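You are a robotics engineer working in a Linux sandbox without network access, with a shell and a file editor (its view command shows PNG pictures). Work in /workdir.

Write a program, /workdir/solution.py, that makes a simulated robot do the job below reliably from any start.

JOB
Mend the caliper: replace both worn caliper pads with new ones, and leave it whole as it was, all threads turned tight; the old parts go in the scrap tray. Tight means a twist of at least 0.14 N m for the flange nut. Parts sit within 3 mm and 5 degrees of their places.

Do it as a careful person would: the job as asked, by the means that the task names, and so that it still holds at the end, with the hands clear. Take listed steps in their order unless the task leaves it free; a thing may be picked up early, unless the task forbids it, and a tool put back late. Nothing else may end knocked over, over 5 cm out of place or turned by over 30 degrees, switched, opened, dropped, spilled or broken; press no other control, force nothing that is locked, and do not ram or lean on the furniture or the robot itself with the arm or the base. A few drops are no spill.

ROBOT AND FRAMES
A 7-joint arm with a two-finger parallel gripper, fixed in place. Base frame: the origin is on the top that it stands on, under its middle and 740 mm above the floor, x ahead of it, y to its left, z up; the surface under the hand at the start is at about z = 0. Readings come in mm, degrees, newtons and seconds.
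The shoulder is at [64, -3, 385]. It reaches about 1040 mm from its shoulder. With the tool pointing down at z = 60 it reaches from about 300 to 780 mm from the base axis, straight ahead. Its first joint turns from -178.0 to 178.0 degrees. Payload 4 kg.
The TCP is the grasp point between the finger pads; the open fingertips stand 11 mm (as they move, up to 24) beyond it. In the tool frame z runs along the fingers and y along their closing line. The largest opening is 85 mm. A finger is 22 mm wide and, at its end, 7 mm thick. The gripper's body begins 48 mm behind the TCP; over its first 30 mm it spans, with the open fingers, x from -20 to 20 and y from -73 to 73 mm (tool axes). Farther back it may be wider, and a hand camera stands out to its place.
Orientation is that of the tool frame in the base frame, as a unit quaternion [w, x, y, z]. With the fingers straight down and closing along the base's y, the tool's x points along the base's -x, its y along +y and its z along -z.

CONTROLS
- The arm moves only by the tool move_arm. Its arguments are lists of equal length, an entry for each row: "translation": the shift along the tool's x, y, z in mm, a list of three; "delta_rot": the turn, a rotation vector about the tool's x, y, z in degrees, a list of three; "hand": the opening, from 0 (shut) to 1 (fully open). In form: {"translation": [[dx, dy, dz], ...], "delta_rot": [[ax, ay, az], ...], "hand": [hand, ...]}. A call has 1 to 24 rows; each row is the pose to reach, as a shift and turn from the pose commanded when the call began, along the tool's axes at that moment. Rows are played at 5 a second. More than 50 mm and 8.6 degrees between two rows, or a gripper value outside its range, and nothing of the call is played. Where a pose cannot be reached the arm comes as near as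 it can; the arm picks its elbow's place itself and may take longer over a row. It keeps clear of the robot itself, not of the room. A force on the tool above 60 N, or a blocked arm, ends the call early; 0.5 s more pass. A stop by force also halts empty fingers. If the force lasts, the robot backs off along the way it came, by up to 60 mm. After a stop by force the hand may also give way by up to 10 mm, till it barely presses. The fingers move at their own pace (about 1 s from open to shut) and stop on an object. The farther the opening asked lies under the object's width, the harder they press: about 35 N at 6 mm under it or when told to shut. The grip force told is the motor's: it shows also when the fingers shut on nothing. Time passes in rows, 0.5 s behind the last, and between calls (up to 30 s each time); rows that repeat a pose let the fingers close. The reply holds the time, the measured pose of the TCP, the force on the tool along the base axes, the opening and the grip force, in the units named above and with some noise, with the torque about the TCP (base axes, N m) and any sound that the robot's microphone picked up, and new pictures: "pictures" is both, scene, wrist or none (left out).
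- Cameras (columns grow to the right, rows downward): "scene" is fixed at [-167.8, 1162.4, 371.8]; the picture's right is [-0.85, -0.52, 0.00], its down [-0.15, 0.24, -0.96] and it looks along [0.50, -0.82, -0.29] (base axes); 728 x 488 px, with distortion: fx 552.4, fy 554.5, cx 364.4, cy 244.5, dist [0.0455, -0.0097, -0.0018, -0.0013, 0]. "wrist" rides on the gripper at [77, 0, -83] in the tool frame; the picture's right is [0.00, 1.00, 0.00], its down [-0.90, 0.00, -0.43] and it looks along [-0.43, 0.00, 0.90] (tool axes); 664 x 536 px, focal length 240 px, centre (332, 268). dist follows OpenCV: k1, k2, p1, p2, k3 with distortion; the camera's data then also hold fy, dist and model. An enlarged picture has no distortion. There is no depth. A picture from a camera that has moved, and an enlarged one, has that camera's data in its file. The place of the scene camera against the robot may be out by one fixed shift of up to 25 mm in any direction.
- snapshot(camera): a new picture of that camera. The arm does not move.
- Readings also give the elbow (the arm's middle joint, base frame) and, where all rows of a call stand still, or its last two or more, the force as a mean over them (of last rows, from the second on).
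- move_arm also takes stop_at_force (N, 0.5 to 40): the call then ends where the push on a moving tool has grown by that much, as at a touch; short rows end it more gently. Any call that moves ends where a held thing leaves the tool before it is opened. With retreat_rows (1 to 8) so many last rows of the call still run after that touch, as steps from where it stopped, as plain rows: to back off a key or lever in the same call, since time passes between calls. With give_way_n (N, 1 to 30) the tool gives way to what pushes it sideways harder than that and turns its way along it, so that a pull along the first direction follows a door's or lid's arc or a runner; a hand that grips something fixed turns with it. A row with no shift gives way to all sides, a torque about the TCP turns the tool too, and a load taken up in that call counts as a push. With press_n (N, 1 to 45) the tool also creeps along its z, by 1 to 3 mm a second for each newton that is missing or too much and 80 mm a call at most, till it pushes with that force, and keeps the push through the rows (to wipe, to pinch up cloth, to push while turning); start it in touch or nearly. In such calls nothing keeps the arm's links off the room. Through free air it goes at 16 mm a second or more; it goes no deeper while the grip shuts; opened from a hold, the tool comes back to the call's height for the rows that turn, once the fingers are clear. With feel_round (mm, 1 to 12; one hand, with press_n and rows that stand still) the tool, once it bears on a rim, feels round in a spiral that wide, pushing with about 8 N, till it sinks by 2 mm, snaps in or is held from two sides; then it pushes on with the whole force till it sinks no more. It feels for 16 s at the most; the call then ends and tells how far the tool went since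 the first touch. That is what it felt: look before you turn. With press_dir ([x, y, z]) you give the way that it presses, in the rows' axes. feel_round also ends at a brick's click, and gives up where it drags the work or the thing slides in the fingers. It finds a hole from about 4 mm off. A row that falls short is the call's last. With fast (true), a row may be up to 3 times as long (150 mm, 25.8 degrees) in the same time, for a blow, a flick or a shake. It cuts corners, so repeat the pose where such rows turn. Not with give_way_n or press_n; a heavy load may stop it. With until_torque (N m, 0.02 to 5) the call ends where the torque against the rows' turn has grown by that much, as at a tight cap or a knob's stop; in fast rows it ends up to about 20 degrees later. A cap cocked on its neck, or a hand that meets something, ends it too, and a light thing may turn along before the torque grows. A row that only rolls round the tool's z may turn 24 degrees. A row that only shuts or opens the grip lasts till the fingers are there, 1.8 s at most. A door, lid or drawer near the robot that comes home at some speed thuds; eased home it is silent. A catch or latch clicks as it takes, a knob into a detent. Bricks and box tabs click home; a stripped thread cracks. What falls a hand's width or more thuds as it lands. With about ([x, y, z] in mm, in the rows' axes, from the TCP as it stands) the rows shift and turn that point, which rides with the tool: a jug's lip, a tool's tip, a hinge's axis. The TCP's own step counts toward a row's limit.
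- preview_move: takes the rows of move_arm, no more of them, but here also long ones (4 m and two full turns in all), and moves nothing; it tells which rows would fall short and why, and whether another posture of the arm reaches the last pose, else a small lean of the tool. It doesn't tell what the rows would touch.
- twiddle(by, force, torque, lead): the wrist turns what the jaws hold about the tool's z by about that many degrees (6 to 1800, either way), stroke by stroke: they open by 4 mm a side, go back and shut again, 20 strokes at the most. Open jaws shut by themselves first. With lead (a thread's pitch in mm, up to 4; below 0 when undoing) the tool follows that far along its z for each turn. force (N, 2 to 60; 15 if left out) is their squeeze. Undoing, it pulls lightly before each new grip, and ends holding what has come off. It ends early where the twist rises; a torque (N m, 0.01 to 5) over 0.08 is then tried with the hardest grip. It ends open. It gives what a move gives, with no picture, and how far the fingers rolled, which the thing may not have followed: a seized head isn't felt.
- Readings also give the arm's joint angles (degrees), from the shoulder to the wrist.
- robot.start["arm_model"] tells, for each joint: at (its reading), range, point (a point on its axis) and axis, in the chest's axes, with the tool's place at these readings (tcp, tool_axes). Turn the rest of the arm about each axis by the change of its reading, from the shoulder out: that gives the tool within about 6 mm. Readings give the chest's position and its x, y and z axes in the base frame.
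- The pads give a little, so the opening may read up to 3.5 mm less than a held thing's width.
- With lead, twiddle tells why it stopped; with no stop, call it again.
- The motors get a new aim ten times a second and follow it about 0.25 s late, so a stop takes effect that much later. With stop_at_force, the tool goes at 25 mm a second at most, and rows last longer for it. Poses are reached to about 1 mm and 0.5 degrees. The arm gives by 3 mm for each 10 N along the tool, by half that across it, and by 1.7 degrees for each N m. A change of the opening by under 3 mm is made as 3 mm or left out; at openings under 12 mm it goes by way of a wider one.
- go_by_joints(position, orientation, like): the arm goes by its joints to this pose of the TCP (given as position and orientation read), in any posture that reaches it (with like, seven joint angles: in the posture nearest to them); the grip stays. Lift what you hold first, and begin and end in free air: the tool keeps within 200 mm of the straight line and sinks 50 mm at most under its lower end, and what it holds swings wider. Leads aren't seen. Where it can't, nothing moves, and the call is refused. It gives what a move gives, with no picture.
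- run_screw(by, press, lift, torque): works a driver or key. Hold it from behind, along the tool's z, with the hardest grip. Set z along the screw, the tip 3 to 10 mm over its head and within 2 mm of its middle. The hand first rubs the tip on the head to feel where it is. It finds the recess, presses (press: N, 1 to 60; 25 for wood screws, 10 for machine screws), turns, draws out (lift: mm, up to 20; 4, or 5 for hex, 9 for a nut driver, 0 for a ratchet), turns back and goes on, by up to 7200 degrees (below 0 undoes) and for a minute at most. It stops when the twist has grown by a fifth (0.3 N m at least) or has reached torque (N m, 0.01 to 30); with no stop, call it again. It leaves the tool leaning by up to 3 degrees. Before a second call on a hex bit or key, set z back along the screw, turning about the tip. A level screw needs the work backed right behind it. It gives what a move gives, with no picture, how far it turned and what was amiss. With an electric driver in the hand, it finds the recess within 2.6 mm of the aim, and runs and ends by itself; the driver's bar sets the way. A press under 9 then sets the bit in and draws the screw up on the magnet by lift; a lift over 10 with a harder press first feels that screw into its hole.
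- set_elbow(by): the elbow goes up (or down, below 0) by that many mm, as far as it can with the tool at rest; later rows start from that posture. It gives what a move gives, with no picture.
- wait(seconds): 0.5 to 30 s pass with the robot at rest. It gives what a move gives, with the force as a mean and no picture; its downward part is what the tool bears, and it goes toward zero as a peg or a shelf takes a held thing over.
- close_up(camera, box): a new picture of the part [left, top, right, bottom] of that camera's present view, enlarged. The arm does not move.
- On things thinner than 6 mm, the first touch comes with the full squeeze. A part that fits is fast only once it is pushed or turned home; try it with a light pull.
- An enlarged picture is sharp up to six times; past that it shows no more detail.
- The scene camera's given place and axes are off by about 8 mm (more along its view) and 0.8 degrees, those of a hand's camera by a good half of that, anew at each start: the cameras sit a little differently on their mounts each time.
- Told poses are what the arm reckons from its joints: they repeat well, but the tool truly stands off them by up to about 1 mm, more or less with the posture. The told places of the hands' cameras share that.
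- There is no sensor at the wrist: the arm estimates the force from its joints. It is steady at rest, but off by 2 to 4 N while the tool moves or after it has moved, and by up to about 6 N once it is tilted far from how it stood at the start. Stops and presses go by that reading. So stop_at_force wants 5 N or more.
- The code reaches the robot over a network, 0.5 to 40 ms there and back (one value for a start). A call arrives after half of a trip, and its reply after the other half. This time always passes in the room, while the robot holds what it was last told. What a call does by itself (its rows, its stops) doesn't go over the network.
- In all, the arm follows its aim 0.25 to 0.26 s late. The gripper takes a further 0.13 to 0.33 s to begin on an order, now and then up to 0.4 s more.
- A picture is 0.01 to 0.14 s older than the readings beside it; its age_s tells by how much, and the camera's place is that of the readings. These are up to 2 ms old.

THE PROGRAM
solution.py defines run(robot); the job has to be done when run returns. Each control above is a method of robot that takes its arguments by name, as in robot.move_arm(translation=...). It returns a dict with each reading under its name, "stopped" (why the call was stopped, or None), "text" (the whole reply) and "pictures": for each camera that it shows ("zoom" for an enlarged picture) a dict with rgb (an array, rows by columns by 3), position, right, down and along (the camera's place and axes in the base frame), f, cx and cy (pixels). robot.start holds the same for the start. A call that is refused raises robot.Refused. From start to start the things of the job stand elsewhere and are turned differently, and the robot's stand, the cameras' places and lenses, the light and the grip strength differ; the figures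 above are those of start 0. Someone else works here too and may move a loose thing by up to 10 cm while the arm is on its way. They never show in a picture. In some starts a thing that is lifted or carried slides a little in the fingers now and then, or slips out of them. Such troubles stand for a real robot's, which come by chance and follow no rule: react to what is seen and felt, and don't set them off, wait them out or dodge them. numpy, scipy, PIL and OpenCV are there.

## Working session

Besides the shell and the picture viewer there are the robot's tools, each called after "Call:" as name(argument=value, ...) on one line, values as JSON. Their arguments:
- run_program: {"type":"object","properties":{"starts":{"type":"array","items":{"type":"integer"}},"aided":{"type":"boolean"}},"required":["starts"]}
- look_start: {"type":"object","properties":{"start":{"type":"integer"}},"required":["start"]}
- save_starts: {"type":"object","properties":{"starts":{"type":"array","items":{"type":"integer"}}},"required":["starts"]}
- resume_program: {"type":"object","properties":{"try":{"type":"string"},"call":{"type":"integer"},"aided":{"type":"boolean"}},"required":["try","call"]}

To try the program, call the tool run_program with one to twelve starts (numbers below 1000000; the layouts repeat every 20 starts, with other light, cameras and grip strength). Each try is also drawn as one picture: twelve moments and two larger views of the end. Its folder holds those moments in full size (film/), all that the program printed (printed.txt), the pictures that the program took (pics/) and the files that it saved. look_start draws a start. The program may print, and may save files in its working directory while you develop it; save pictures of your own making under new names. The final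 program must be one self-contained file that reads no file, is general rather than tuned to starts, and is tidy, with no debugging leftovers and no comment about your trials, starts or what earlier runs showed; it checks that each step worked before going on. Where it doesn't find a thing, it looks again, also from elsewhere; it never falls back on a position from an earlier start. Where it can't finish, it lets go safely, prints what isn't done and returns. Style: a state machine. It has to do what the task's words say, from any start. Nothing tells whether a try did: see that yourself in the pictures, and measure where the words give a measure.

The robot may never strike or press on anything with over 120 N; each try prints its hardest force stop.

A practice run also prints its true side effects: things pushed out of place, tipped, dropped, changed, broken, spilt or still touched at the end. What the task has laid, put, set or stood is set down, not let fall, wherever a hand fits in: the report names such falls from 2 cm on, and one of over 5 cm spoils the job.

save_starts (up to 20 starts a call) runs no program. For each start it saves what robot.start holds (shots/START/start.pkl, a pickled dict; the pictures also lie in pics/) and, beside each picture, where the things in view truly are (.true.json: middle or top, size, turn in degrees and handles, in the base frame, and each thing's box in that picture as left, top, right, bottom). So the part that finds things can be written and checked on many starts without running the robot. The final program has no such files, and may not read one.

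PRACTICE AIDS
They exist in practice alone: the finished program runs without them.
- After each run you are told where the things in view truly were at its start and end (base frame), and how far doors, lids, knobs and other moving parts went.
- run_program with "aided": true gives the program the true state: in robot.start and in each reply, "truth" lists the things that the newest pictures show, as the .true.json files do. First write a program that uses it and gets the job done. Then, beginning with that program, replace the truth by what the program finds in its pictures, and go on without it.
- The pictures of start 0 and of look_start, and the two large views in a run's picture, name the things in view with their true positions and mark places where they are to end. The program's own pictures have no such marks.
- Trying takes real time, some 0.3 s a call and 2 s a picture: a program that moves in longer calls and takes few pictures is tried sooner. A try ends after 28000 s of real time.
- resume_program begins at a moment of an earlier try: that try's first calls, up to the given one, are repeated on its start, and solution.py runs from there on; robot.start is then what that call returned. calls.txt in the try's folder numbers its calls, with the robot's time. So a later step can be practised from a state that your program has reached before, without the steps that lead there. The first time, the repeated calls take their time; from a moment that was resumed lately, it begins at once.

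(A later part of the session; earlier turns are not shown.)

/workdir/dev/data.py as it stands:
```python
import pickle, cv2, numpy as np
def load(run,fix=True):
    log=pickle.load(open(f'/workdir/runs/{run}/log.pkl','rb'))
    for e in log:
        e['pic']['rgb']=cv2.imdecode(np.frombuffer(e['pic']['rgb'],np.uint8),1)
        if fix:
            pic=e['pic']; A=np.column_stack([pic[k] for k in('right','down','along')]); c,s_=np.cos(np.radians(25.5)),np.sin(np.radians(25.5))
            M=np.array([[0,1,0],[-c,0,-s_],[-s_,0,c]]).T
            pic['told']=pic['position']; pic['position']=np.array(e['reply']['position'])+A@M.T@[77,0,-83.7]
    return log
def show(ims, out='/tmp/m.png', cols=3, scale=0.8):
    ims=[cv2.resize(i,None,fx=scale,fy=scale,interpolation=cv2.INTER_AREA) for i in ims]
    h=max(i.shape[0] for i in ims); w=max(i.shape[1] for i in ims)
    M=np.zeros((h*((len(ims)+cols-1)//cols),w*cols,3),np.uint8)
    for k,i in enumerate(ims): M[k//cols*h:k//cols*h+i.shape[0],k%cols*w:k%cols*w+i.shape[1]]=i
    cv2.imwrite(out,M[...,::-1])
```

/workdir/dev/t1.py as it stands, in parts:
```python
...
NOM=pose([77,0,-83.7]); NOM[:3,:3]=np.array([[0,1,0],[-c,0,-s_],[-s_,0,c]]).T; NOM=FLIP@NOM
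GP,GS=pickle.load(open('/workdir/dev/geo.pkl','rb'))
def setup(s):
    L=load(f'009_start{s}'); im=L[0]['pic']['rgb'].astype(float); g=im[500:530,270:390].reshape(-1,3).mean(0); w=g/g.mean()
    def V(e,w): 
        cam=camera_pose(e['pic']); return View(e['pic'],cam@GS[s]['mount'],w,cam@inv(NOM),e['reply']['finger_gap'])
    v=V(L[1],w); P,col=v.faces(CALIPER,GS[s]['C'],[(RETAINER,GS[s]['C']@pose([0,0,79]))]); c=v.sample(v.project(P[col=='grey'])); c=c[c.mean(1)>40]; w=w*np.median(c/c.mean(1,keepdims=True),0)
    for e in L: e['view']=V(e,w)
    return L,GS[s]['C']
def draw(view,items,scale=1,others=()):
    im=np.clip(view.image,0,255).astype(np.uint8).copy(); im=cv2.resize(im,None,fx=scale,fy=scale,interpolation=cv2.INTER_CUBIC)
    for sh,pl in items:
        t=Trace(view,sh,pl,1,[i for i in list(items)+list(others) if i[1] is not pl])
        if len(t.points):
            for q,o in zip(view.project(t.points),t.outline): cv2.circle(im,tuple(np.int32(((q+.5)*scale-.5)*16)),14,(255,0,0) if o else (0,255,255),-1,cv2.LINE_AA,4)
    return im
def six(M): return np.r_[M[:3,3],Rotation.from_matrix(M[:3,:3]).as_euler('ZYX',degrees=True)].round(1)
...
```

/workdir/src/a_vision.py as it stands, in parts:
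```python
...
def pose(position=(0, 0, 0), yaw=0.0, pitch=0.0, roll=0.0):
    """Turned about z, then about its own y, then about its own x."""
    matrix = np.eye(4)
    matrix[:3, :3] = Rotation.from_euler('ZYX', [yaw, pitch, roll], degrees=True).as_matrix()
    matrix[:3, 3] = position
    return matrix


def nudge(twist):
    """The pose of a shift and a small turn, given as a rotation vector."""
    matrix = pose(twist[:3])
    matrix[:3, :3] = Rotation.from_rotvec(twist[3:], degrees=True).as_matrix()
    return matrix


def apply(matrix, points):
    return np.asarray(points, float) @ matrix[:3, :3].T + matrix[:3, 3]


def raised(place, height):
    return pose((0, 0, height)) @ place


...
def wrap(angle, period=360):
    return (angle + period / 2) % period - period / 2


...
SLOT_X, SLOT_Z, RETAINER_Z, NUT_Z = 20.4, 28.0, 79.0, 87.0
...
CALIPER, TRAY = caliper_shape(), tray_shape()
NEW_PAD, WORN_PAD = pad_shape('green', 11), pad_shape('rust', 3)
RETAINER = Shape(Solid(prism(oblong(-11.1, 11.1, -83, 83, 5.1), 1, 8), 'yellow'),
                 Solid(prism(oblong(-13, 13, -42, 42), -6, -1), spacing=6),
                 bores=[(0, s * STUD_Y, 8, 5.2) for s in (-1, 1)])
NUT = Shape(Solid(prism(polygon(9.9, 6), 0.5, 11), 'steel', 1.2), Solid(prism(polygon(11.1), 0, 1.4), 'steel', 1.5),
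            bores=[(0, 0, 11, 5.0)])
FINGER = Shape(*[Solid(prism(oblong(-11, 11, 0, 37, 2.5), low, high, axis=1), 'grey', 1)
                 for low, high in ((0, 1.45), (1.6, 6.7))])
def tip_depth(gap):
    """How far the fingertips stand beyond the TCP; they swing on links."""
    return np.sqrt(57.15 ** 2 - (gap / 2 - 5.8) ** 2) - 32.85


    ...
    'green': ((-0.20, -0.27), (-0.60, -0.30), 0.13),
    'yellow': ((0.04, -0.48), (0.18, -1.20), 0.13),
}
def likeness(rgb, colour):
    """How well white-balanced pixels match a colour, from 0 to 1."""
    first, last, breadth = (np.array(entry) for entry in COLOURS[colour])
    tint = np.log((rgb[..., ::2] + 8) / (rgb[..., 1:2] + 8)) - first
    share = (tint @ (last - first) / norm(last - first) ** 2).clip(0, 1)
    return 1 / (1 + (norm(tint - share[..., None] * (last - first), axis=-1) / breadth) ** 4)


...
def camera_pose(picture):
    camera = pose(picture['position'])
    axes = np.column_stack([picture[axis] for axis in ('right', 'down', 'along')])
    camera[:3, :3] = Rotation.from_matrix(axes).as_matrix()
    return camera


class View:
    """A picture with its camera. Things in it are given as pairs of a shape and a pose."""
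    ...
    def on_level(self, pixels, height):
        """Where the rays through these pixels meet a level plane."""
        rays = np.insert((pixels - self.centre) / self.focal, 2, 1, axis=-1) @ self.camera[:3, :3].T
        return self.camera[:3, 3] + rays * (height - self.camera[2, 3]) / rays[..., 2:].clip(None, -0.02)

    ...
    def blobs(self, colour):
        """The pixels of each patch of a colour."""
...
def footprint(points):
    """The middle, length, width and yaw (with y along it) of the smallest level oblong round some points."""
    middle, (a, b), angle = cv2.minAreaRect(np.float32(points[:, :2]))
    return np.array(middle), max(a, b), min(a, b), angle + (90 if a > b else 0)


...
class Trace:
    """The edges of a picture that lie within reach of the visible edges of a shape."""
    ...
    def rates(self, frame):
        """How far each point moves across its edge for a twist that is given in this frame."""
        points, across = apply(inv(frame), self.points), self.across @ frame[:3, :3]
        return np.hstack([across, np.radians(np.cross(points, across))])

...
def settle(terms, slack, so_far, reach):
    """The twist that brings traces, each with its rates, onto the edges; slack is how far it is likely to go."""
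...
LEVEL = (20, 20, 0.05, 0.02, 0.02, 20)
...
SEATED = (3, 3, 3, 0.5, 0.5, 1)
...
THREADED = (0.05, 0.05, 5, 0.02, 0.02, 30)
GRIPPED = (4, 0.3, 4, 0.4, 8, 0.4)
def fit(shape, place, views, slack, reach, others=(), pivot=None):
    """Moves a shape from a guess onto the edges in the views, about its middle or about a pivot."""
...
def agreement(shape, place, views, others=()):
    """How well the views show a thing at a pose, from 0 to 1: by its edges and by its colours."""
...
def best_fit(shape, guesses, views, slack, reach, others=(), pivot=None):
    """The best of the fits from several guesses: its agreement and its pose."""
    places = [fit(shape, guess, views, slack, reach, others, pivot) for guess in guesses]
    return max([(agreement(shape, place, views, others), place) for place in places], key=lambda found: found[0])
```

View /tmp/m.png

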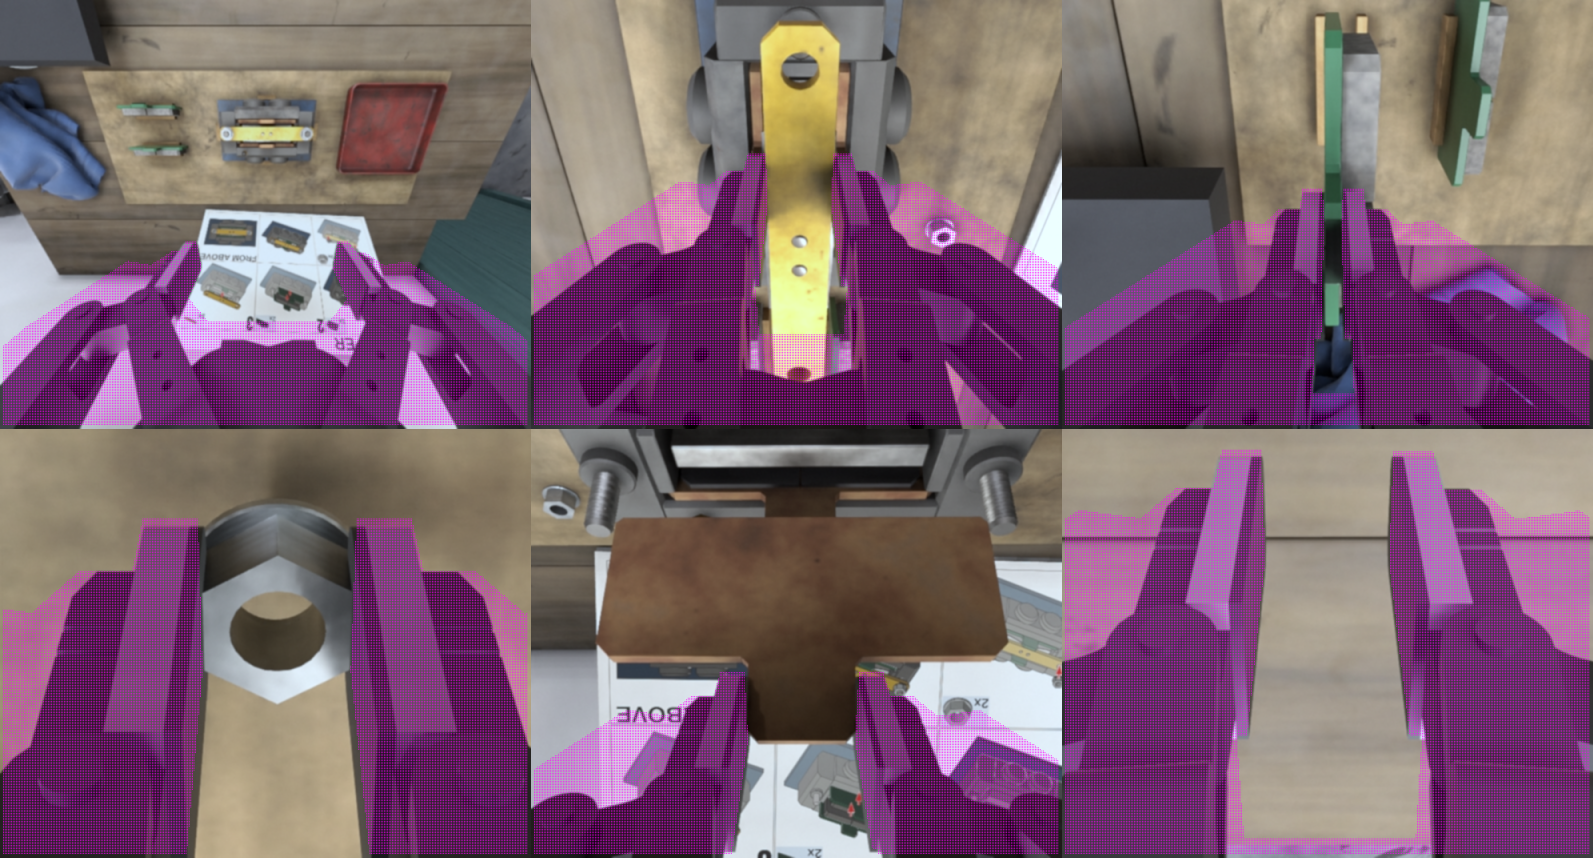

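```bash
cd /workdir; cat dev/e8.py; ls runs/011_start2; head -c 3500 runs/011_start2/printed.txt; python3 - <<'E'
import pickle
s=pickle.load(open('/workdir/shots/3/start.pkl','rb'))
print({k:(v if k not in('pictures','arm_model','text','truth') else '...') for k,v in s.items()})
print([ (j['range']) for j in s['arm_model']['joints']] if 'joints' in s['arm_model'] else s['arm_model'])
for i in range(20):
    p=pickle.load(open(f'/workdir/shots/{i}/start.pkl','rb'))['pictures']
    if i<2: print({k:v for k,v in p['wrist'].items() if k!='rgb'}, p['wrist']['rgb'].shape); print({k:v for k,v in p['scene'].items() if k!='rgb'})
    print(i,p['wrist']['f'],p['wrist']['rgb'].shape,'dist' in p['wrist'],end='; ')
E
```

```text
def run(robot):
    try: job(robot)
    except Exception:
        import traceback; print(traceback.format_exc()[-600:])
def job(robot):
    a = Arm(robot)
    C = np.array(things(robot.start,'scrap')[0][0]) - [0,250,16]
    V = lambda *v: C + np.array(v, float)
    out=[]
    def nut():
        t=things(robot.snapshot(camera='wrist'),'flange nut')
        return min(t,key=lambda x:np.linalg.norm(np.array(x[0])-a.p)) if t else None
    def note(tag):
        l=a.last; out.append((tag,a.a[0],a.measured()[1][0],l['ft_torque'][2],l['finger_gap'],l['gripper_force'], 'sound' in l['text'] and l['text'][-200:]))
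    def waits(tag,s,n=6):
        out.append((tag,s,[robot.wait(seconds=s)['ft_torque'][2] for i in range(n)]))
    a.goto(V(0,-70,300),[-120],hand=28); a.goto(V(0,-70,165)); a.goto(V(0,-70,126),step=10,hold=1); note('open')
    waits('open',0.5,10); waits('open',3); out.append((robot.wait(seconds=1)['text'],))
    a.goto(hand=0); note('shut'); waits('shut',3,3)
    for i in range(9):
        a.goto(a=[a.a[0]-5],hold=1); note('cw'); waits('',3,3); out.append(('nut',nut()))
    a.goto(a=[a.a[0]-120],astep=24); note('cam'); out.append(('nut',nut()))
    a.goto(hand=28); note('open'); waits('open',3,3); out.append(('nut',nut()))
    a.goto(V(0,-70,200))
    open('out.txt','w').write('\n'.join(' '.join(str(round(x,2)) if isinstance(x,float) else str(x) for x in o) for o in out))
calls.txt
film
film.png
out.txt
pics
printed.txt
solution.py
{'stopped': None, 'text': '...', 'clock': 0.0, 'position': [527.8, 189.0, 295.8], 'orientation': [0.0, 0.0, 1.0, 0.0], 'wrist_force': [0.0, 0.0, 0.0], 'ft_torque': [0.0, 0.0, 0.0], 'finger_gap': 85.2, 'gripper_force': 0.1, 'joint angles': [-0.5, 37.4, -38.5, 83.2, 24.1, 67.8, 138.6], 'elbow': [311.8, -9.1, 721.9], 'chest position': [-0.1, -0.1, 384.9], 'chest axes': [[1.0, 0.0, 0.0], [0.0, 1.0, 0.0], [0.0, 0.0, 1.0]], 'pictures': '...', 'arm_model': '...'}
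{'at': [-0.48, 37.38, -38.49, 83.18, 24.11, 67.78, 138.59], 'range': [[-175.0, 175.0], [-126.0, 126.0], [-175.0, 175.0], [2.0, 145.0], [-175.0, 175.0], [-117.0, 117.0], [-175.0, 175.0]], 'point': [[60.0, 0.0, -128.3], [60.0, -5.4, 0.0], [187.6, -12.8, 167.2], [312.2, -8.9, 336.8], [453.9, 123.8, 260.5], [527.4, 188.7, 220.5], [527.5, 188.9, 53.1]], 'axis': [[0.0, 0.0, 1.0], [0.0083, 1.0, 0.0], [-0.6071, 0.0051, -0.7946], [-0.488, 0.7868, 0.3779], [-0.6948, -0.6122, 0.3775], [-0.6613, 0.7501, -0.0005], [-0.0009, -0.0001, 1.0]], 'slides': [False, False, False, False, False, False, False], 'tcp': [527.6, 188.9, -89.0], 'tool_axes': [[-1.0, 0.0003, -0.0009], [0.0003, 1.0, 0.0001], [0.0009, 0.0001, -1.0]]}
{'position': array([254.6, 388.1, 432.2]), 'right': array([-1.0e-04,  1.0e+00,  1.2e-03]), 'down': array([ 9.026e-01, -5.000e-04,  4.304e-01]), 'along': array([ 0.4304,  0.0011, -0.9026]), 'f': 239.7, 'cx': 332.0, 'cy': 268.0, 'age_s': 0.03} (536, 664, 3)
{'position': array([-167.8, 1162.4,  371.8]), 'right': array([-0.8523, -0.5231,  0.    ]), 'down': array([-0.1495,  0.2435, -0.9583]), 'along': array([ 0.5013, -0.8167, -0.2858]), 'f': 552.4, 'cx': 364.4, 'cy': 244.5, 'fy': 554.5, 'dist': array([ 0.0455, -0.0097, -0.0018, -0.0013,  0.    ]), 'model': 'radial', 'age_s': 0.065}
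0 239.7 (536, 664, 3) False; {'position': array([ 14. , 451.7, 390.9]), 'right': array([6.e-04, 1.e+00, 1.e-03]), 'down': array([ 0.9027, -0.001 ,  0.4302]), 'along': array([ 4.302e-01,  6.000e-04, -9.027e-01]), 'f': 239.7, 'cx': 332.0, 'cy': 268.0, 'age_s': 0.027} (536, 664, 3)
{'position': array([ -14.4, 1183.1,  390.8]), 'right': array([-0.9495, -0.3137,  0.    ]), 'down': array([-0.1002,  0.3032, -0.9476]), 'along': array([ 0.2973, -0.8998, -0.3194]), 'f': 529.8, 'cx': 364.4, 'cy': 244.5, 'fy': 531.8, 'dist': array([ 0.0455, -0.0097, -0.0018, -0.0013,  0.    ]), 'model': 'radial', 'age_s': 0.089}
1 239.7 (536, 664, 3) False; 2 239.7 (536, 664, 3) False; 3 239.7 (536, 664, 3) False; 4 239.7 (536, 664, 3) False; 5 239.7 (536, 664, 3) False; 6 239.7 (536, 664, 3) False; 7 239.7 (536, 664, 3) False; 8 239.7 (536, 664, 3) False; 9 239.7 (536, 664, 3) False; 10 239.7 (536, 664, 3) False; 11 239.7 (536, 664, 3) False; 12 239.7 (536, 664, 3) False; 13 239.7 (536, 664, 3) False; 14 239.7 (536, 664, 3) False; 15 239.7 (536, 664, 3) False; 16 239.7 (536, 664, 3) False; 17 239.7 (536, 664, 3) False; 18 239.7 (536, 664, 3) False; 19 239.7 (536, 664, 3) False; 
```

```bash
cd /workdir; grep -v "^ *$" runs/011_start2/out.txt | cut -c1-200 | head -50; head -5 runs/011_start2/calls.txt | cut -c1-200; grep -n "preview" -A6 dev/e*.py | head -30; cd dev; python3 - <<'E'
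from data import *
L=load('009_start3'); print(L[3]['reply']['orientation'],L[20]['reply']['orientation']); print(L[20]['truth']); print(L[20]['reply']['text'])
E
```

```text
open -120.23 -120.25 0.0 27.6 0.0 False
open 0.5 [0.01, 0.0, 0.01, 0.01, 0.01, 0.0, 0.0, 0.01, 0.01, 0.01]
open 3 [0.02, 0.01, 0.01, 0.02, 0.02, 0.02]
clock: 39.2
position: [275.2, 360.5, 125.7]
orientation: [0.001, 0.867, 0.498, -0.001]
wrist_force: [0.3, 0.1, 1.1]
mean force: [0.42, 0.09, 0.92]
ft_torque: [0.01, 0.09, 0.02]
finger_gap: 27.6
gripper_force: 0.0
joint angles: [64.3, 39.4, 7.7, 111.6, -10.0, 29.7, 10.2]
elbow: [180.7, 238.9, 709.0]
chest position: [0.0, 0.0, 384.8]
chest axes: [[1.0, 0.0, 0.0], [0.0, 1.0, 0.0], [0.0, 0.0, 1.0]]
shut -120.23 -120.25 0.06 16.7 39.8 False
shut 3 [0.05, 0.07, 0.05]
cw -125.23 -124.97 0.04 16.7 39.1 False
 3 [-0.01, -0.01, -0.01]
nut ([275.0, 360.0, 104.0], -95.0, 0)
cw -130.23 -129.69 0.23 16.7 39.9 False
 3 [0.15, 0.12, 0.18]
nut ([275.0, 360.0, 104.0], -100.0, 0)
cw -135.23 -134.35 0.1 16.7 39.3 False
 3 [-0.03, 0.13, -0.06]
nut ([275.0, 360.0, 104.0], -105.0, 0)
cw -140.23 -139.51 0.42 16.7 39.7 False
 3 [0.22, 0.07, 0.13]
nut ([275.0, 360.0, 104.0], -110.0, 0)
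cw -145.23 -144.25 0.43 17.3 39.7 False
 3 [0.24, 0.09, 0.29]
nut ([275.0, 360.0, 104.0], -114.0, 0)
cw -150.23 -149.15 0.53 17.7 39.3 False
 3 [0.25, 0.25, 0.5]
nut ([275.0, 360.0, 104.0], -117.0, 0)
cw -155.23 -154.23 0.65 18.1 39.6 False
 3 [0.29, 0.36, 0.43]
nut ([275.0, 360.0, 104.0], -118.0, 0)
cw -160.23 -159.27 0.46 18.4 40.2 False
 3 [0.29, 0.32, 0.15]
nut ([275.0, 360.0, 104.0], -118.0, 0)
cw -165.23 -164.49 0.4 18.8 39.7 False
 3 [0.26, 0.31, 0.17]
nut ([274.0, 360.0, 104.0], -119.0, 0)
cam -285.23 -284.22 0.4 18.8 39.5 False
nut ([274.0, 360.0, 104.0], -119.0, 0)
open -285.23 -285.28 -0.06 27.6 0.0 False
open 3 [-0.06, -0.07, -0.07]
nut ([274.0, 360.0, 104.0], -119.0, 0)
1 3.7 s move_arm
2 5.0 s move_arm
3 6.6 s move_arm
4 7.6 s wait
5 8.6 s wait
[-0.001, 0.706, 0.708, 0.001] [0.358, 0.003, 0.934, -0.001]
[{'name': 'pad retainer', 'centre': [345.0, 501.0, 19.0], 'size': [166.0, 26.0, 14.0], 'yaw': -90.0, 'tilt': 0, 'foot_top_z': [12.0, 26.0]}, {'name': 'new caliper pad', 'centre': [186.0, 250.0, 45.0], 'size': [110.0, 16.0, 66.0], 'yaw': -90.0, 'tilt': 0, 'foot_top_z': [12.0, 78.0]}, {'name': 'new caliper pad', 'centre': [261.0, 250.0, 45.0], 'size': [110.0, 16.0, 66.0], 'yaw': -90.0, 'tilt': 0, 'foot_top_z': [12.0, 78.0]}, {'name': 'flange nut', 'centre': [336.0, 380.0, 18.0], 'size': [22.0, 22.0, 11.0], 'yaw': -120.0, 'tilt': 0, 'foot_top_z': [12.0, 23.0]}, {'name': 'flange nut', 'centre': [337.0, 330.0, 18.0], 'size': [22.0, 22.0, 11.0], 'yaw': -120.0, 'tilt': 0, 'foot_top_z': [12.0, 23.0]}, {'name': 'worn caliper pad', 'centre': [206.0, 480.0, 158.0], 'size': [110.0, 8.0, 66.0], 'yaw': -90.0, 'tilt': 0, 'foot_top_z': [124.0, 191.0]}, {'name': 'worn caliper pad', 'centre': [244.0, 480.0, 73.0], 'size': [110.0, 8.0, 66.0], 'yaw': 90.0, 'tilt': 0, 'foot_top_z':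 [40.0, 106.0]}, {'name': 'scrap', 'top': [225.0, 730.0, 16.0], 'size': [174.0, 164.0], 'yaw': -90.0}, {'name': 'brake caliper', 'centre': [225.0, 480.0, 63.0], 'size': [200.0, 120.0, 102.0], 'yaw': -90.0, 'tilt': 0, 'foot_top_z': [12.0, 114.0]}, {'name': 'caliper board', 'centre': [255.0, 480.0, 13.0], 'size': [720.0, 280.0, 26.0], 'yaw': -90.0, 'tilt': 0, 'foot_top_z': [0.0, 26.0]}, {'name': 'scrap tray', 'centre': [225.0, 730.0, 27.0], 'size': [180.0, 170.0, 30.0], 'yaw': -90.0, 'tilt': 0, 'foot_top_z': [12.0, 42.0]}, {'name': 'caliper leaflet', 'centre': [520.0, 525.0, 133.0], 'size': [420.0, 193.0, 265.0], 'yaw': -93.0, 'tilt': 0, 'foot_top_z': [0.0, 265.0]}]
clock: 478.9
position: [191.8, 480.7, 198.4]
orientation: [0.358, 0.003, 0.934, -0.001]
wrist_force: [-0.4, 0.0, -3.7]
ft_torque: [-0.12, -0.33, -0.27]
finger_gap: 28.1
gripper_force: 30.9
joint angles: [90.4, 46.4, -13.1, 97.4, 58.7, 64.4, 39.1]
elbow: [62.9, 304.1, 676.0]
joints allow a turn about the tool's z of: [310.0, -140.0]
chest position: [-0.1, -0.1, 384.9]
chest axes: [[1.0, 0.0, 0.0], [0.0, 1.0, 0.0], [0.0, 0.0, 1.0]]
```

```bash
cd /workdir; cat >> src/a_vision.py <<'E'


def calibrate(views, finger_views, caliper):
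    """Corrects the views' cameras till the caliper stands still in them and the fingers are where they must be.

    Returns the correction, as a pose in the frame of the camera as told, and the caliper's pose.
    """
    mount, so_far = np.eye(4), np.zeros(12)
    for stage, reach in enumerate((16, 8, 8, 4, 4, 2, 2, 4, 2, 2, 1, 1, 1)):
        with_fingers = stage > 6
        things, terms = [(CALIPER, caliper), (RETAINER, raised(caliper, RETAINER_Z))], []
        for view in views:
            for thing, other in (things, things[::-1]):
                trace = Trace(view, *thing, reach, [other])
                terms.append((trace, np.hstack([-trace.rates(view.camera), trace.rates(caliper)])))
        for view in finger_views * with_fingers:
            for turn in (0, 180):
                finger = view.hand @ pose(yaw=turn) @ pose((0, view.gap / 2, -tip_depth(view.gap)))
                trace = Trace(view, FINGER, finger, reach)
                terms.append((trace, np.pad(-trace.rates(view.camera), ((0, 0), (0, 6)))))
        slack = (6, 6, 6, 0.3, 0.3, 0.3, 20, 20, 1 if with_fingers else 0.02, 0.002, 0.002, 20)
        twist = settle(terms, slack, so_far, reach)
        so_far += twist
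        mount, caliper = mount @ nudge(twist[:6]), caliper @ nudge(twist[6:])
        for view in views + finger_views:
            view.camera = view.camera @ nudge(twist[:6])
    return mount, caliper
E
cat > dev/t2.py <<'E'
from t1 import *
import time
def raw(e,w):
    cam=camera_pose(e['pic']); return View(e['pic'],cam,w,cam@inv(NOM),e['reply']['finger_gap'])
def find(view):
    out=[]
    for b in view.blobs('yellow'):
        m,l,w,y=footprint(view.on_level(b,99))
        if 130<l<200 and w<60:
            out.append(best_fit(CALIPER,[pose((*m,12),wrap(y,180))],[view],LEVEL,16,[(RETAINER,pose((*m,91),y))])+(l,w))
    return out
for s in range(1,9):
    L=load(f'009_start{s}'); im=L[0]['pic']['rgb'].astype(float); g=im[500:530,270:390].reshape(-1,3).mean(0); w=g/g.mean()
    t=time.time(); f=find(raw(L[0],w)); C=GS[s]['C']
    print(s,[(round(a,2),six(inv(C)@p)[[0,1,3]],round(l),round(ww)) for a,p,l,ww in f],round(time.time()-t,1))
    c=max(f,key=lambda x:x[0])[1]
    t=time.time(); V=[raw(L[i],w) for i in(1,3,5,7)]; F=[raw(L[i],w) for i in(2,6)]
    m,c=calibrate(V,F,c)
    print('  mount',six(m),'err',six(inv(GS[s]['mount'])@m),'C',six(inv(C)@c),round(time.time()-t,1),[round(agreement(CALIPER,c,[v],[(RETAINER,raised(c,79))]),2) for v in V])
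E
cd dev; python3 t2.py
```

```text
1 [] 0.1Traceback (most recent call last):
  File "/workdir/dev/t2.py", line 16, in <module>
    c=max(f,key=lambda x:x[0])[1]
      ~~~^^^^^^^^^^^^^^^^^^^^^
ValueError: max() iterable argument is empty
```

```bash
cd /workdir/dev; cat > t3.py <<'E'
from t1 import *
def raw(e,w):
    cam=camera_pose(e['pic']); return View(e['pic'],cam,w,cam@inv(NOM),e['reply']['finger_gap'])
ims=[]
for s in range(1,9):
    L=load(f'009_start{s}'); im=L[0]['pic']['rgb'].astype(float); g=im[500:530,270:390].reshape(-1,3).mean(0); w=g/g.mean()
    v=raw(L[0],w); C=GS[s]['C']
    print(s,w,[(len(b),)+tuple(np.round(np.r_[footprint(v.on_level(b,99))[0]-C[:2,3],footprint(v.on_level(b,99))[1:]])) for b in v.blobs('yellow') if len(b)>60])
    a=np.clip(v.image,0,255).astype(np.uint8)[70:270,150:550]; m=(likeness(v.image,'yellow')*255).astype(np.uint8)[70:270,150:550]
    if s<5: ims+=[a,np.dstack([m]*3)]
show(ims,cols=4,scale=1)
E
python3 t3.py
```

```text
1 [1.09 1.01 0.89] [(1441, -1.0, 0.0, 121.0, 26.0, 180.0), (209, 201.0, -180.0, 65.0, 12.0, 180.0), (171, 231.0, -62.0, 55.0, 13.0, 158.0)]
2 [1.08 1.   0.92] [(1612, -2.0, 3.0, 124.0, 26.0, 179.0), (218, 213.0, -120.0, 64.0, 13.0, 0.0), (173, 244.0, 3.0, 58.0, 14.0, 158.0), (205, 435.0, -172.0, 84.0, 20.0, 147.0)]
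3 [1.05 0.98 0.97] [(1327, 0.0, 2.0, 121.0, 27.0, 0.0), (216, 200.0, -75.0, 62.0, 13.0, 178.0), (150, 235.0, 48.0, 58.0, 12.0, 159.0), (203, 409.0, -119.0, 90.0, 17.0, 147.0)]
4 [1.07 1.01 0.91] [(1411, 2.0, -6.0, 121.0, 26.0, 0.0), (197, 217.0, -122.0, 64.0, 13.0, 2.0), (157, 245.0, -0.0, 57.0, 13.0, 159.0), (239, 435.0, -178.0, 94.0, 19.0, 148.0)]
5 [0.98 1.01 1.02] [(1595, -4.0, -7.0, 125.0, 27.0, 0.0), (219, 200.0, -191.0, 66.0, 13.0, 178.0), (163, 233.0, -71.0, 55.0, 13.0, 158.0)]
6 [1.05 0.98 0.97] [(1616, 4.0, 0.0, 122.0, 27.0, 180.0), (206, 215.0, -112.0, 62.0, 13.0, 2.0), (152, 239.0, 12.0, 56.0, 12.0, 163.0), (196, 432.0, -164.0, 89.0, 17.0, 150.0)]
7 [1.06 0.99 0.95] [(1516, -0.0, -4.0, 122.0, 27.0, 0.0), (211, 214.0, -159.0, 65.0, 13.0, 3.0), (164, 238.0, -37.0, 56.0, 13.0, 162.0), (133, 445.0, -214.0, 53.0, 20.0, 149.0)]
8 [1.03 0.98 0.99] [(1491, 6.0, -1.0, 121.0, 25.0, 0.0), (216, 217.0, -121.0, 64.0, 13.0, 180.0), (156, 248.0, -1.0, 57.0, 13.0, 158.0), (214, 436.0, -174.0, 86.0, 18.0, 147.0)]
```

View /tmp/m.png

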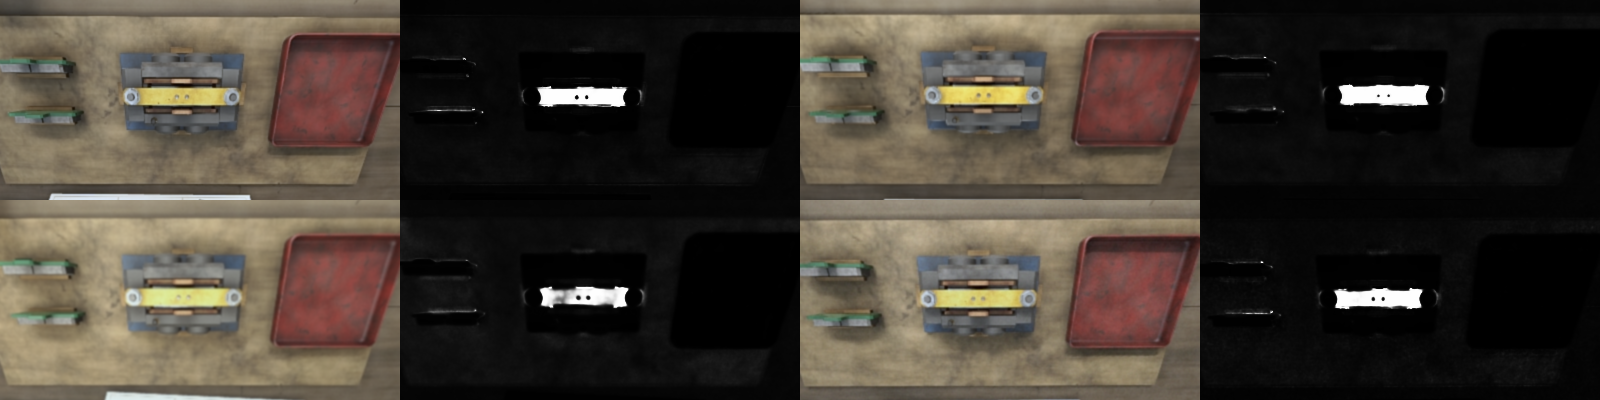

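```bash
cd /workdir; sed -i "s/'yellow': ((0.04, -0.48), (0.18, -1.20), 0.13)/'yellow': ((0.00, -0.46), (0.18, -1.20), 0.14)/" src/a_vision.py; cd dev; sed -i 's/130<l<200/100<l<190/' t2.py; python3 t2.py
```

```text
1 [(0.41, array([-0.8, -0.2, -0.4]), 122, 26)] 0.1
  mount [-1.1 -0.6 -3.6 -0.1  0.2 -0.4] err [ 0.1 -0.1 -0.   0.  -0.1 -0.1] C [-0.   0.1 -0.1 -0.1  0.   0. ] 0.6 [0.35, 0.5, 0.38, 0.47]
2 [(0.36, array([-2.6,  2.2, -0.3]), 124, 26)] 0.1
  mount [-1.1  0.4  2.  -0.  -0.1 -0.2] err [ 0.3 -0.2  0.1  0.  -0.2 -0. ] C [ 0.1 -0.1 -0.2 -0.2  0.   0. ] 0.6 [0.36, 0.47, 0.36, 0.46]
3 [(0.31, array([ 0.3,  1.2, -0.1]), 122, 26)] 0.1
  mount [-0.9  3.8 -2.8 -0.  -0.1  0.3] err [ 0.  -0.3  0.   0.  -0.  -0.1] C [-0.   0.  -0.3 -0.  -0.   0. ] 0.5 [0.3, 0.39, 0.32, 0.39]
4 [(0.38, array([ 2.7, -5.5,  0.2]), 121, 26)] 0.1
  mount [ 4.9  0.8 -4.7  0.2  0.1  0.2] err [-0.2 -0.2  0.1 -0.1  0.1 -0. ] C [ 0.   0.1 -0.3  0.1 -0.  -0. ] 0.6 [0.34, 0.47, 0.36, 0.45]
5 [(0.32, array([-3.3, -8.1,  0.6]), 125, 26)] 0.1
  mount [5.  5.  4.9 0.5 0.2 0.4] err [-0.1 -0.2  0.  -0.   0.  -0.1] C [-0.1  0.1 -0.1  0.1 -0.  -0. ] 0.6 [0.37, 0.46, 0.35, 0.47]
6 [(0.33, array([ 4.9, -0.6, -0.4]), 122, 26)] 0.1
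  mount [ 0.6 -2.1 -1.7 -0.2  0.2  0.2] err [ 0.  -0.3  0.1 -0.  -0.  -0.1] C [ 0.1  0.1 -0.1 -0.  -0.  -0. ] 0.7 [0.31, 0.41, 0.33, 0.4]
7 [(0.41, array([-0.1, -5. ,  0.2]), 122, 27)] 0.1
  mount [2.5 1.6 1.4 0.2 0.3 0.2] err [-0.  -0.2 -0.  -0.   0.  -0. ] C [ 0.   0.  -0.2  0.  -0.  -0. ] 0.7 [0.41, 0.51, 0.43, 0.52]
8 [(0.33, array([ 6.5, -2.2,  0.1]), 121, 25)] 0.1
  mount [  3.   -1.3 -10.3   0.1  -0.1   0.1] err [ 0.  -0.1 -0.3 -0.   0.  -0. ] C [ 0.  -0.   0.2  0.   0.  -0. ] 0.7 [0.32, 0.44, 0.36, 0.44]
```

```bash
cd /workdir/dev; cat > t4.py <<'E'
from t1 import *
import time,sys
rng=np.random.default_rng(0)
NAMES={id(NUT):'flange nut',id(RETAINER):'pad retainer',id(NEW_PAD):'new caliper pad',id(WORN_PAD):'worn caliper pad',id(TRAY):'scrap tray'}
def truth(e,shape,near):
    t=min([t for t in e['truth'] if t['name']==NAMES[id(shape)]],key=lambda t:norm(np.array(t['centre'])-near))
    yaw=t['yaw']+(90 if shape is not NUT else 0)
    return pose(t['centre'],yaw)@pose(-shape.middle),t['tilt']
def test(tag,e,shape,near,slack,reach,sd,others=(),ingrip=False,n=5,extra=0):
    T,tilt=truth(e,shape,near); v=e['view']; T=T@pose(yaw=extra); res=[]; t0=time.time()
    for k in range(n):
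        piv=pose(apply(T,shape.middle))
        if ingrip: piv[:3,:3]=v.hand[:3,:3]
        g=piv@nudge(rng.uniform(-1,1,6)*sd)@inv(piv)@T
        p=fit(shape,g,[v],slack,reach,others,piv if ingrip else None)
        d=apply(p,shape.middle)-apply(T,shape.middle); r=Rotation.from_matrix(p[:3,:3]@T[:3,:3].T).as_rotvec(degrees=True)
        res.append(np.r_[d,r,agreement(shape,p,[v],others)])
    res=np.array(res); return np.r_[np.median(res,0),np.abs(res-np.median(res,0))[:,:6].max(),tilt],p
if __name__=='__main__':
  R={}; ims=[]
  for s in (1,3,5,6,7,8):
    L,C=setup(s); V=lambda *p: apply(C,p)-[0,0,12]; cal=[(CALIPER,C)]; ret=cal+[(RETAINER,raised(C,79))]
    H=lambda i: L[i]['view'].hand[:3,3]
    cases=[('nut_on',9,NUT,V(0,-70,104),THREADED,4,(0,0,3,0,0,20),ret,False),('nut_tight',49,NUT,V(0,70,104),THREADED,4,(0,0,3,0,0,20),ret,False),
      ('nut_low',11,NUT,H(11),GRIPPED,4,(3,0,3,0,5,0),(),True),('nut_over',44,NUT,H(44),GRIPPED,4,(3,0,3,0,5,0),ret,True),
      ('nut_board',42,NUT,V(112,-150,18),LEVEL,8,(4,4,0,0,0,20),(),False),
      ('ret_board',38,RETAINER,V(120,21,18),LEVEL,8,(5,5,0,0,0,4),(),False),('ret_over',40,RETAINER,H(40),GRIPPED,8,(5,0,4,0,6,0),cal,True),
      ('ret_seated',41,RETAINER,V(0,0,95),SEATED,4,(1,1,3,0,0,0),cal,False),
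      ('worn_in',19,WORN_PAD,V(-20,0,70),SEATED,4,(1,1,3,0,0,0),cal,False),('worn_up',20,WORN_PAD,H(20),GRIPPED,8,(4,0,4,0,6,0),cal,True),
      ('new_rack',29,NEW_PAD,V(-40,-230,45),LEVEL,8,(5,5,0,0,0,4),(),False),('new_over',31,NEW_PAD,H(31),GRIPPED,8,(5,0,4,0,6,0),cal,True),
      ('new_in',32,NEW_PAD,V(-20,0,70),SEATED,4,(1,1,3,0,0,0),cal,False),('tray',18,TRAY,V(0,250,27),LEVEL,16,(10,10,0,0,0,5),cal,False)]
    for tag,i,sh,near,sl,reach,sd,oth,g in cases:
        r,p=test(tag,L[i],sh,near,sl,reach,np.array(sd),oth,g); R.setdefault(tag,[]).append(r)
        if s==int(sys.argv[1]): ims.append(draw(L[i]['view'],[(sh,p)],1,oth))
  for k,r in R.items():
    r=np.array(r); print(f'{k:11s} mean',r.mean(0)[:6].round(1),'sd',r.std(0)[:6].round(1),'agree',r[:,6].round(2),'spread',r[:,7].round(1))
  show([ims[i] for i in(0,3,4,5,6,8,9,10,11,12,13,7)],cols=4,scale=.66)
E
python3 t4.py 5
```

```text
nut_on      mean [ 0.   0.   1.2  0.   0.  12.4] sd [ 0.   0.   0.7  0.   0.  14.2] agree [0.65 0.6  0.66 0.63 0.67 0.53] spread [59.7 36.3 41.4 59.9 36.  37.8]
nut_tight   mean [  0.    0.   -0.3   0.    0.  -11.8] sd [ 0.   0.   0.7  0.   0.  23.5] agree [0.51 0.52 0.56 0.52 0.48 0.6 ] spread [59.7 43.5 52.8 59.7 52.9 49.2]
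nut_low     mean [ 0.1 -1.5 -1.1 -6.5 -0.  -0. ] sd [0.1 0.6 0.3 1.2 0.  0. ] agree [0.45 0.48 0.54 0.44 0.44 0.44] spread [1.5 1.9 2.3 5.8 1.2 3. ]
nut_over    mean [ 0.  -0.9 -0.2 -6.1  0.   0. ] sd [0.1 0.2 0.4 0.7 0.  0. ] agree [0.5  0.5  0.61 0.54 0.59 0.55] spread [3.9 0.8 1.5 2.4 2.2 2.3]
nut_board   mean [ 0.3  0.1 -0.   0.   0.  -1.4] sd [ 0.6  0.3  0.   0.   0.  20.8] agree [0.67 0.67 0.67 0.63 0.68 0.67] spread [33.4 17.3 56.5 16.6 53.3 27.9]
ret_board   mean [ 0.2  0.1  0.  -0.  -0.  -0. ] sd [0.5 0.4 0.  0.  0.  0.2] agree [0.66 0.74 0.65 0.67 0.68 0.71] spread [0. 0. 0. 0. 0. 0.]
ret_over    mean [ 0.1 -0.1 -0.6  0.6  0.  -0. ] sd [0.5 0.4 0.4 1.1 0.1 0.2] agree [0.67 0.62 0.56 0.61 0.57 0.63] spread [0.3 0.3 0.2 0.3 0.3 0.3]
ret_seated  mean [ 0.4 -0.  -0.9 -0.1  0.  -0. ] sd [0.5 0.3 0.3 0.1 0.  0.2] agree [0.76 0.75 0.66 0.74 0.68 0.74] spread [0.3 0.3 0.3 0.2 0.3 1.1]
worn_in     mean [ 0.9  0.2 -0.1  0.  -0.  -0. ] sd [0.3 0.3 0.3 0.  0.  0. ] agree [0.4  0.43 0.51 0.43 0.41 0.48] spread [0.3 0.3 1.2 0.3 0.2 0.5]
worn_up     mean [ 1.1  0.  -0.4  0.  -0.1 -0. ] sd [0.5 0.3 0.5 0.1 0.1 0.1] agree [0.41 0.52 0.53 0.5  0.45 0.51] spread [0.1 0.  0.1 0.  0.1 0.1]
new_rack    mean [ 0.4  0.3 -0.   0.   0.   0. ] sd [0.5 0.2 0.  0.  0.  0.1] agree [0.66 0.65 0.53 0.64 0.49 0.54] spread [0. 0. 0. 0. 0. 0.]
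new_over    mean [-0.   0.4  0.   0.3  0.   0. ] sd [0.2 0.4 0.3 0.2 0.1 0.1] agree [0.54 0.52 0.58 0.53 0.57 0.53] spread [ 1.4 10.1  3.2  0.4  5.5  5.8]
new_in      mean [ 0.1  0.2 -0.1 -0.  -0.1  0.1] sd [0.8 0.5 0.4 0.  0.1 0. ] agree [0.64 0.61 0.65 0.62 0.64 0.65] spread [0.5 0.4 1.2 0.8 0.2 1.2]
tray        mean [ 0.3  0.5 -0.   0.  -0.  -0. ] sd [0.5 0.4 0.  0.  0.  0.1] agree [0.64 0.58 0.64 0.6  0.64 0.61] spread [ 0.  0.  0.  0.  0. 12.]
```

View /tmp/m.png

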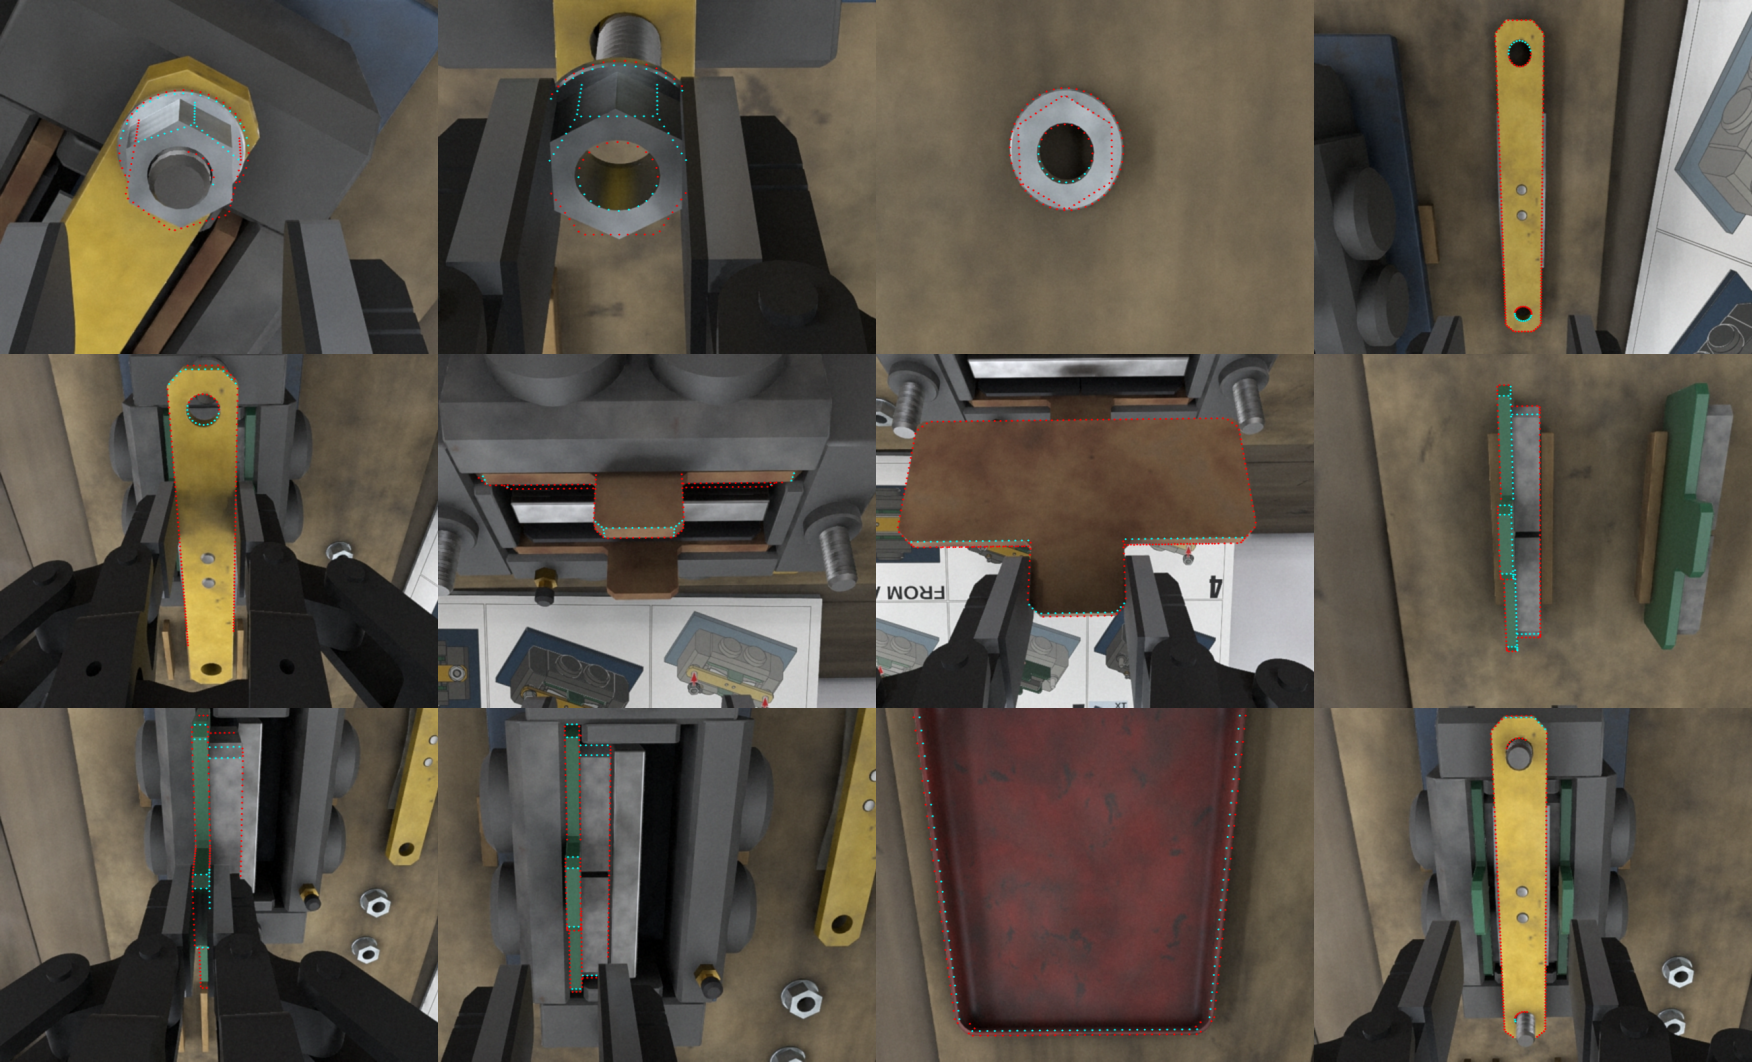

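```bash
cd /workdir/dev; cat > t5.py <<'E'
from t4 import *
R={}; ims=[]
for s in (1,3,5,6,7,8):
    L,C=setup(s); V=lambda *p: apply(C,p)-[0,0,12]; cal=[(CALIPER,C)]; ret=cal+[(RETAINER,raised(C,79))]
    H=lambda i: L[i]['view'].hand[:3,3]
    for tag,i,near,sl in (('on',9,V(0,-70,104),0),('on2',12,V(0,70,104),0),('t1',45,V(0,-70,104),0),('t2',49,V(0,70,104),0),('b1',42,V(112,-150,18),1),('b2',46,V(112,-100,18),1)):
        T,_=truth(L[i],NUT,near); T=T@pose(yaw=30); v=L[i]['view']
        if not sl: T[:3,3]=apply(C,(0,70*np.sign(near[1]-C[1,3]),87))
        a,p=best_fit(NUT,[T@pose(rng.uniform(-1,1,3)*([3,3,0] if sl else [0,0,2]),y+7) for y in(0,20,40)],[v],LEVEL if sl else (.3,.3,5,.02,.02,30),4,ret)
        d=six(inv(T)@p); d[:3]=p[:3,3]-T[:3,3]; d[3]=wrap(d[3],60); R.setdefault(tag,[]).append(np.r_[d,a])
        if s in(3,5) and tag in('on','t1'): ims.append(draw(v,[(NUT,p)],1,ret))
    for tag,i in (('low',11),('over',44),('up',43),('over2',48)):
        r,p=test(tag,L[i],NUT,H(i),GRIPPED,4,np.array((3,0,3,0,5,0)),ret,True,extra=30); R.setdefault(tag,[]).append(np.r_[six(inv(L[i]['view'].hand)@p),r[6:8]])
        if s in(3,5) and tag in('low','over'): ims.append(draw(L[i]['view'],[(NUT,p)],1,ret))
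for k,r in R.items():
    r=np.array(r); print(k,'x',r[:,0].round(1),'y',r[:,1].round(1),'z',r[:,2].round(1),'yaw',r[:,3].round(),'pitch',r[:,4].round(),r[:,6:].T.round(2).tolist())
show(ims,cols=4,scale=.6)
E
python3 t5.py
```

```text
on x [-0.  -0.1  0.  -0.1  0.1 -0.1] y [ 0.1 -0.   0.  -0.1  0.1 -0. ] z [ 0.4  0.   0.1  0.2  0.  -0.2] yaw [ 0.  0.  0. -0.  0. -0.] pitch [ 0. -0.  0.  0.  0.  0.] [[0.65, 0.61, 0.67, 0.62, 0.69, 0.67]]
on2 x [-0.  -0.1 -0.1 -0.1 -0.1 -0. ] y [ 0.  0. -0. -0. -0. -0.] z [-0.1  0.4 -0.2 -0.4 -0.4 -0.4] yaw [ 0. -0. -0.  0. -0.  0.] pitch [-0.  0.  0.  0.  0.  0.] [[0.48, 0.54, 0.5, 0.53, 0.6, 0.53]]
t1 x [-0.   0.   0.  -0.1 -0.2  0.1] y [ 0.   0.   0.  -0.  -0.2 -0.1] z [-0.4 -0.5 -0.8 -0.4 -0.7 -0.9] yaw [ 0.  0.  0. -0. -0.  0.] pitch [-0.  0.  0.  0.  0.  0.] [[0.65, 0.63, 0.7, 0.64, 0.72, 0.65]]
t2 x [-0.1 -0.2 -0.1 -0.2 -0.2  0.2] y [-0.  -0.1 -0.  -0.1 -0.2 -0.1] z [-0.2 -0.1 -0.5 -0.1 -3.  -0.4] yaw [-0. -0. -0. -0. -1. -0.] pitch [-0.  0.  0.  0. -0. -0.] [[0.51, 0.51, 0.56, 0.51, 0.6, 0.7]]
b1 x [-0.1  0.3  0.7 -0.3 -0.4  1.4] y [ 0.4 -0.3 -0.1  0.2  0.3  0.4] z [-0. -0. -0. -0. -0. -0.] yaw [-2. -1. -2.  1.  0. -1.] pitch [ 0.  0.  0.  0. -0. -0.] [[0.7, 0.67, 0.68, 0.66, 0.69, 0.72]]
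b2 x [ 0.3  0.6  1.  -0.4 -0.5  1.1] y [ 0.5  0.4 -0.  -0.7  0.5  0.4] z [-0. -0. -0. -0. -0. -0.] yaw [ 0. -1.  1. -1. -1. -1.] pitch [ 0.  0. -0.  0.  0. -0.] [[0.7, 0.7, 0.68, 0.69, 0.68, 0.74]]
low x [2.2 2.7 2.6 2.7 2.6 2.7] y [-0.3 -0.  -0.1  0.  -0.  -0.6] z [-28.7 -30.9 -30.  -29.8 -31.4 -29.3] yaw [-0. -0. -0. -0. -0. -0.] pitch [-4. -4. -5. -5. -5. -4.] [[0.61, 0.61, 0.65, 0.61, 0.57, 0.54], [0.59, 0.53, 0.65, 0.8, 0.55, 0.68]]
over x [1.4 2.3 2.3 3.5 2.8 1.5] y [ 0.1 -0.1  0.   0.2  0.  -0.5] z [-29.7 -29.3 -29.2 -30.3 -29.5 -28.4] yaw [-0.  0. -0.  0.  0. -1.] pitch [-2. -4. -3. -4. -3. -3.] [[0.65, 0.63, 0.68, 0.7, 0.73, 0.68], [1.06, 0.66, 0.78, 1.16, 0.88, 1.02]]
up x [0.7 2.  1.1 1.5 1.3 1.3] y [ 0.  -0.  -0.2 -0.2  0.1 -0.5] z [-29.1 -29.2 -27.8 -28.3 -28.  -28.4] yaw [-0. -0. -0.  0. -0. -1.] pitch [-1. -3. -2. -2. -2. -2.] [[0.73, 0.73, 0.74, 0.7, 0.74, 0.7], [1.18, 0.98, 0.51, 1.2, 0.65, 0.92]]
over2 x [2.9 2.9 3.8 3.5 2.5 2.9] y [-0.  -0.1 -0.3 -0.1 -0.1 -0.4] z [-30.8 -29.5 -29.4 -30.1 -29.8 -30.7] yaw [ 0.  0. -0.  0. -0.  0.] pitch [-4. -4. -4. -4. -4. -5.] [[0.62, 0.65, 0.68, 0.62, 0.7, 0.59], [0.58, 1.19, 0.43, 0.92, 0.47, 1.52]]
```

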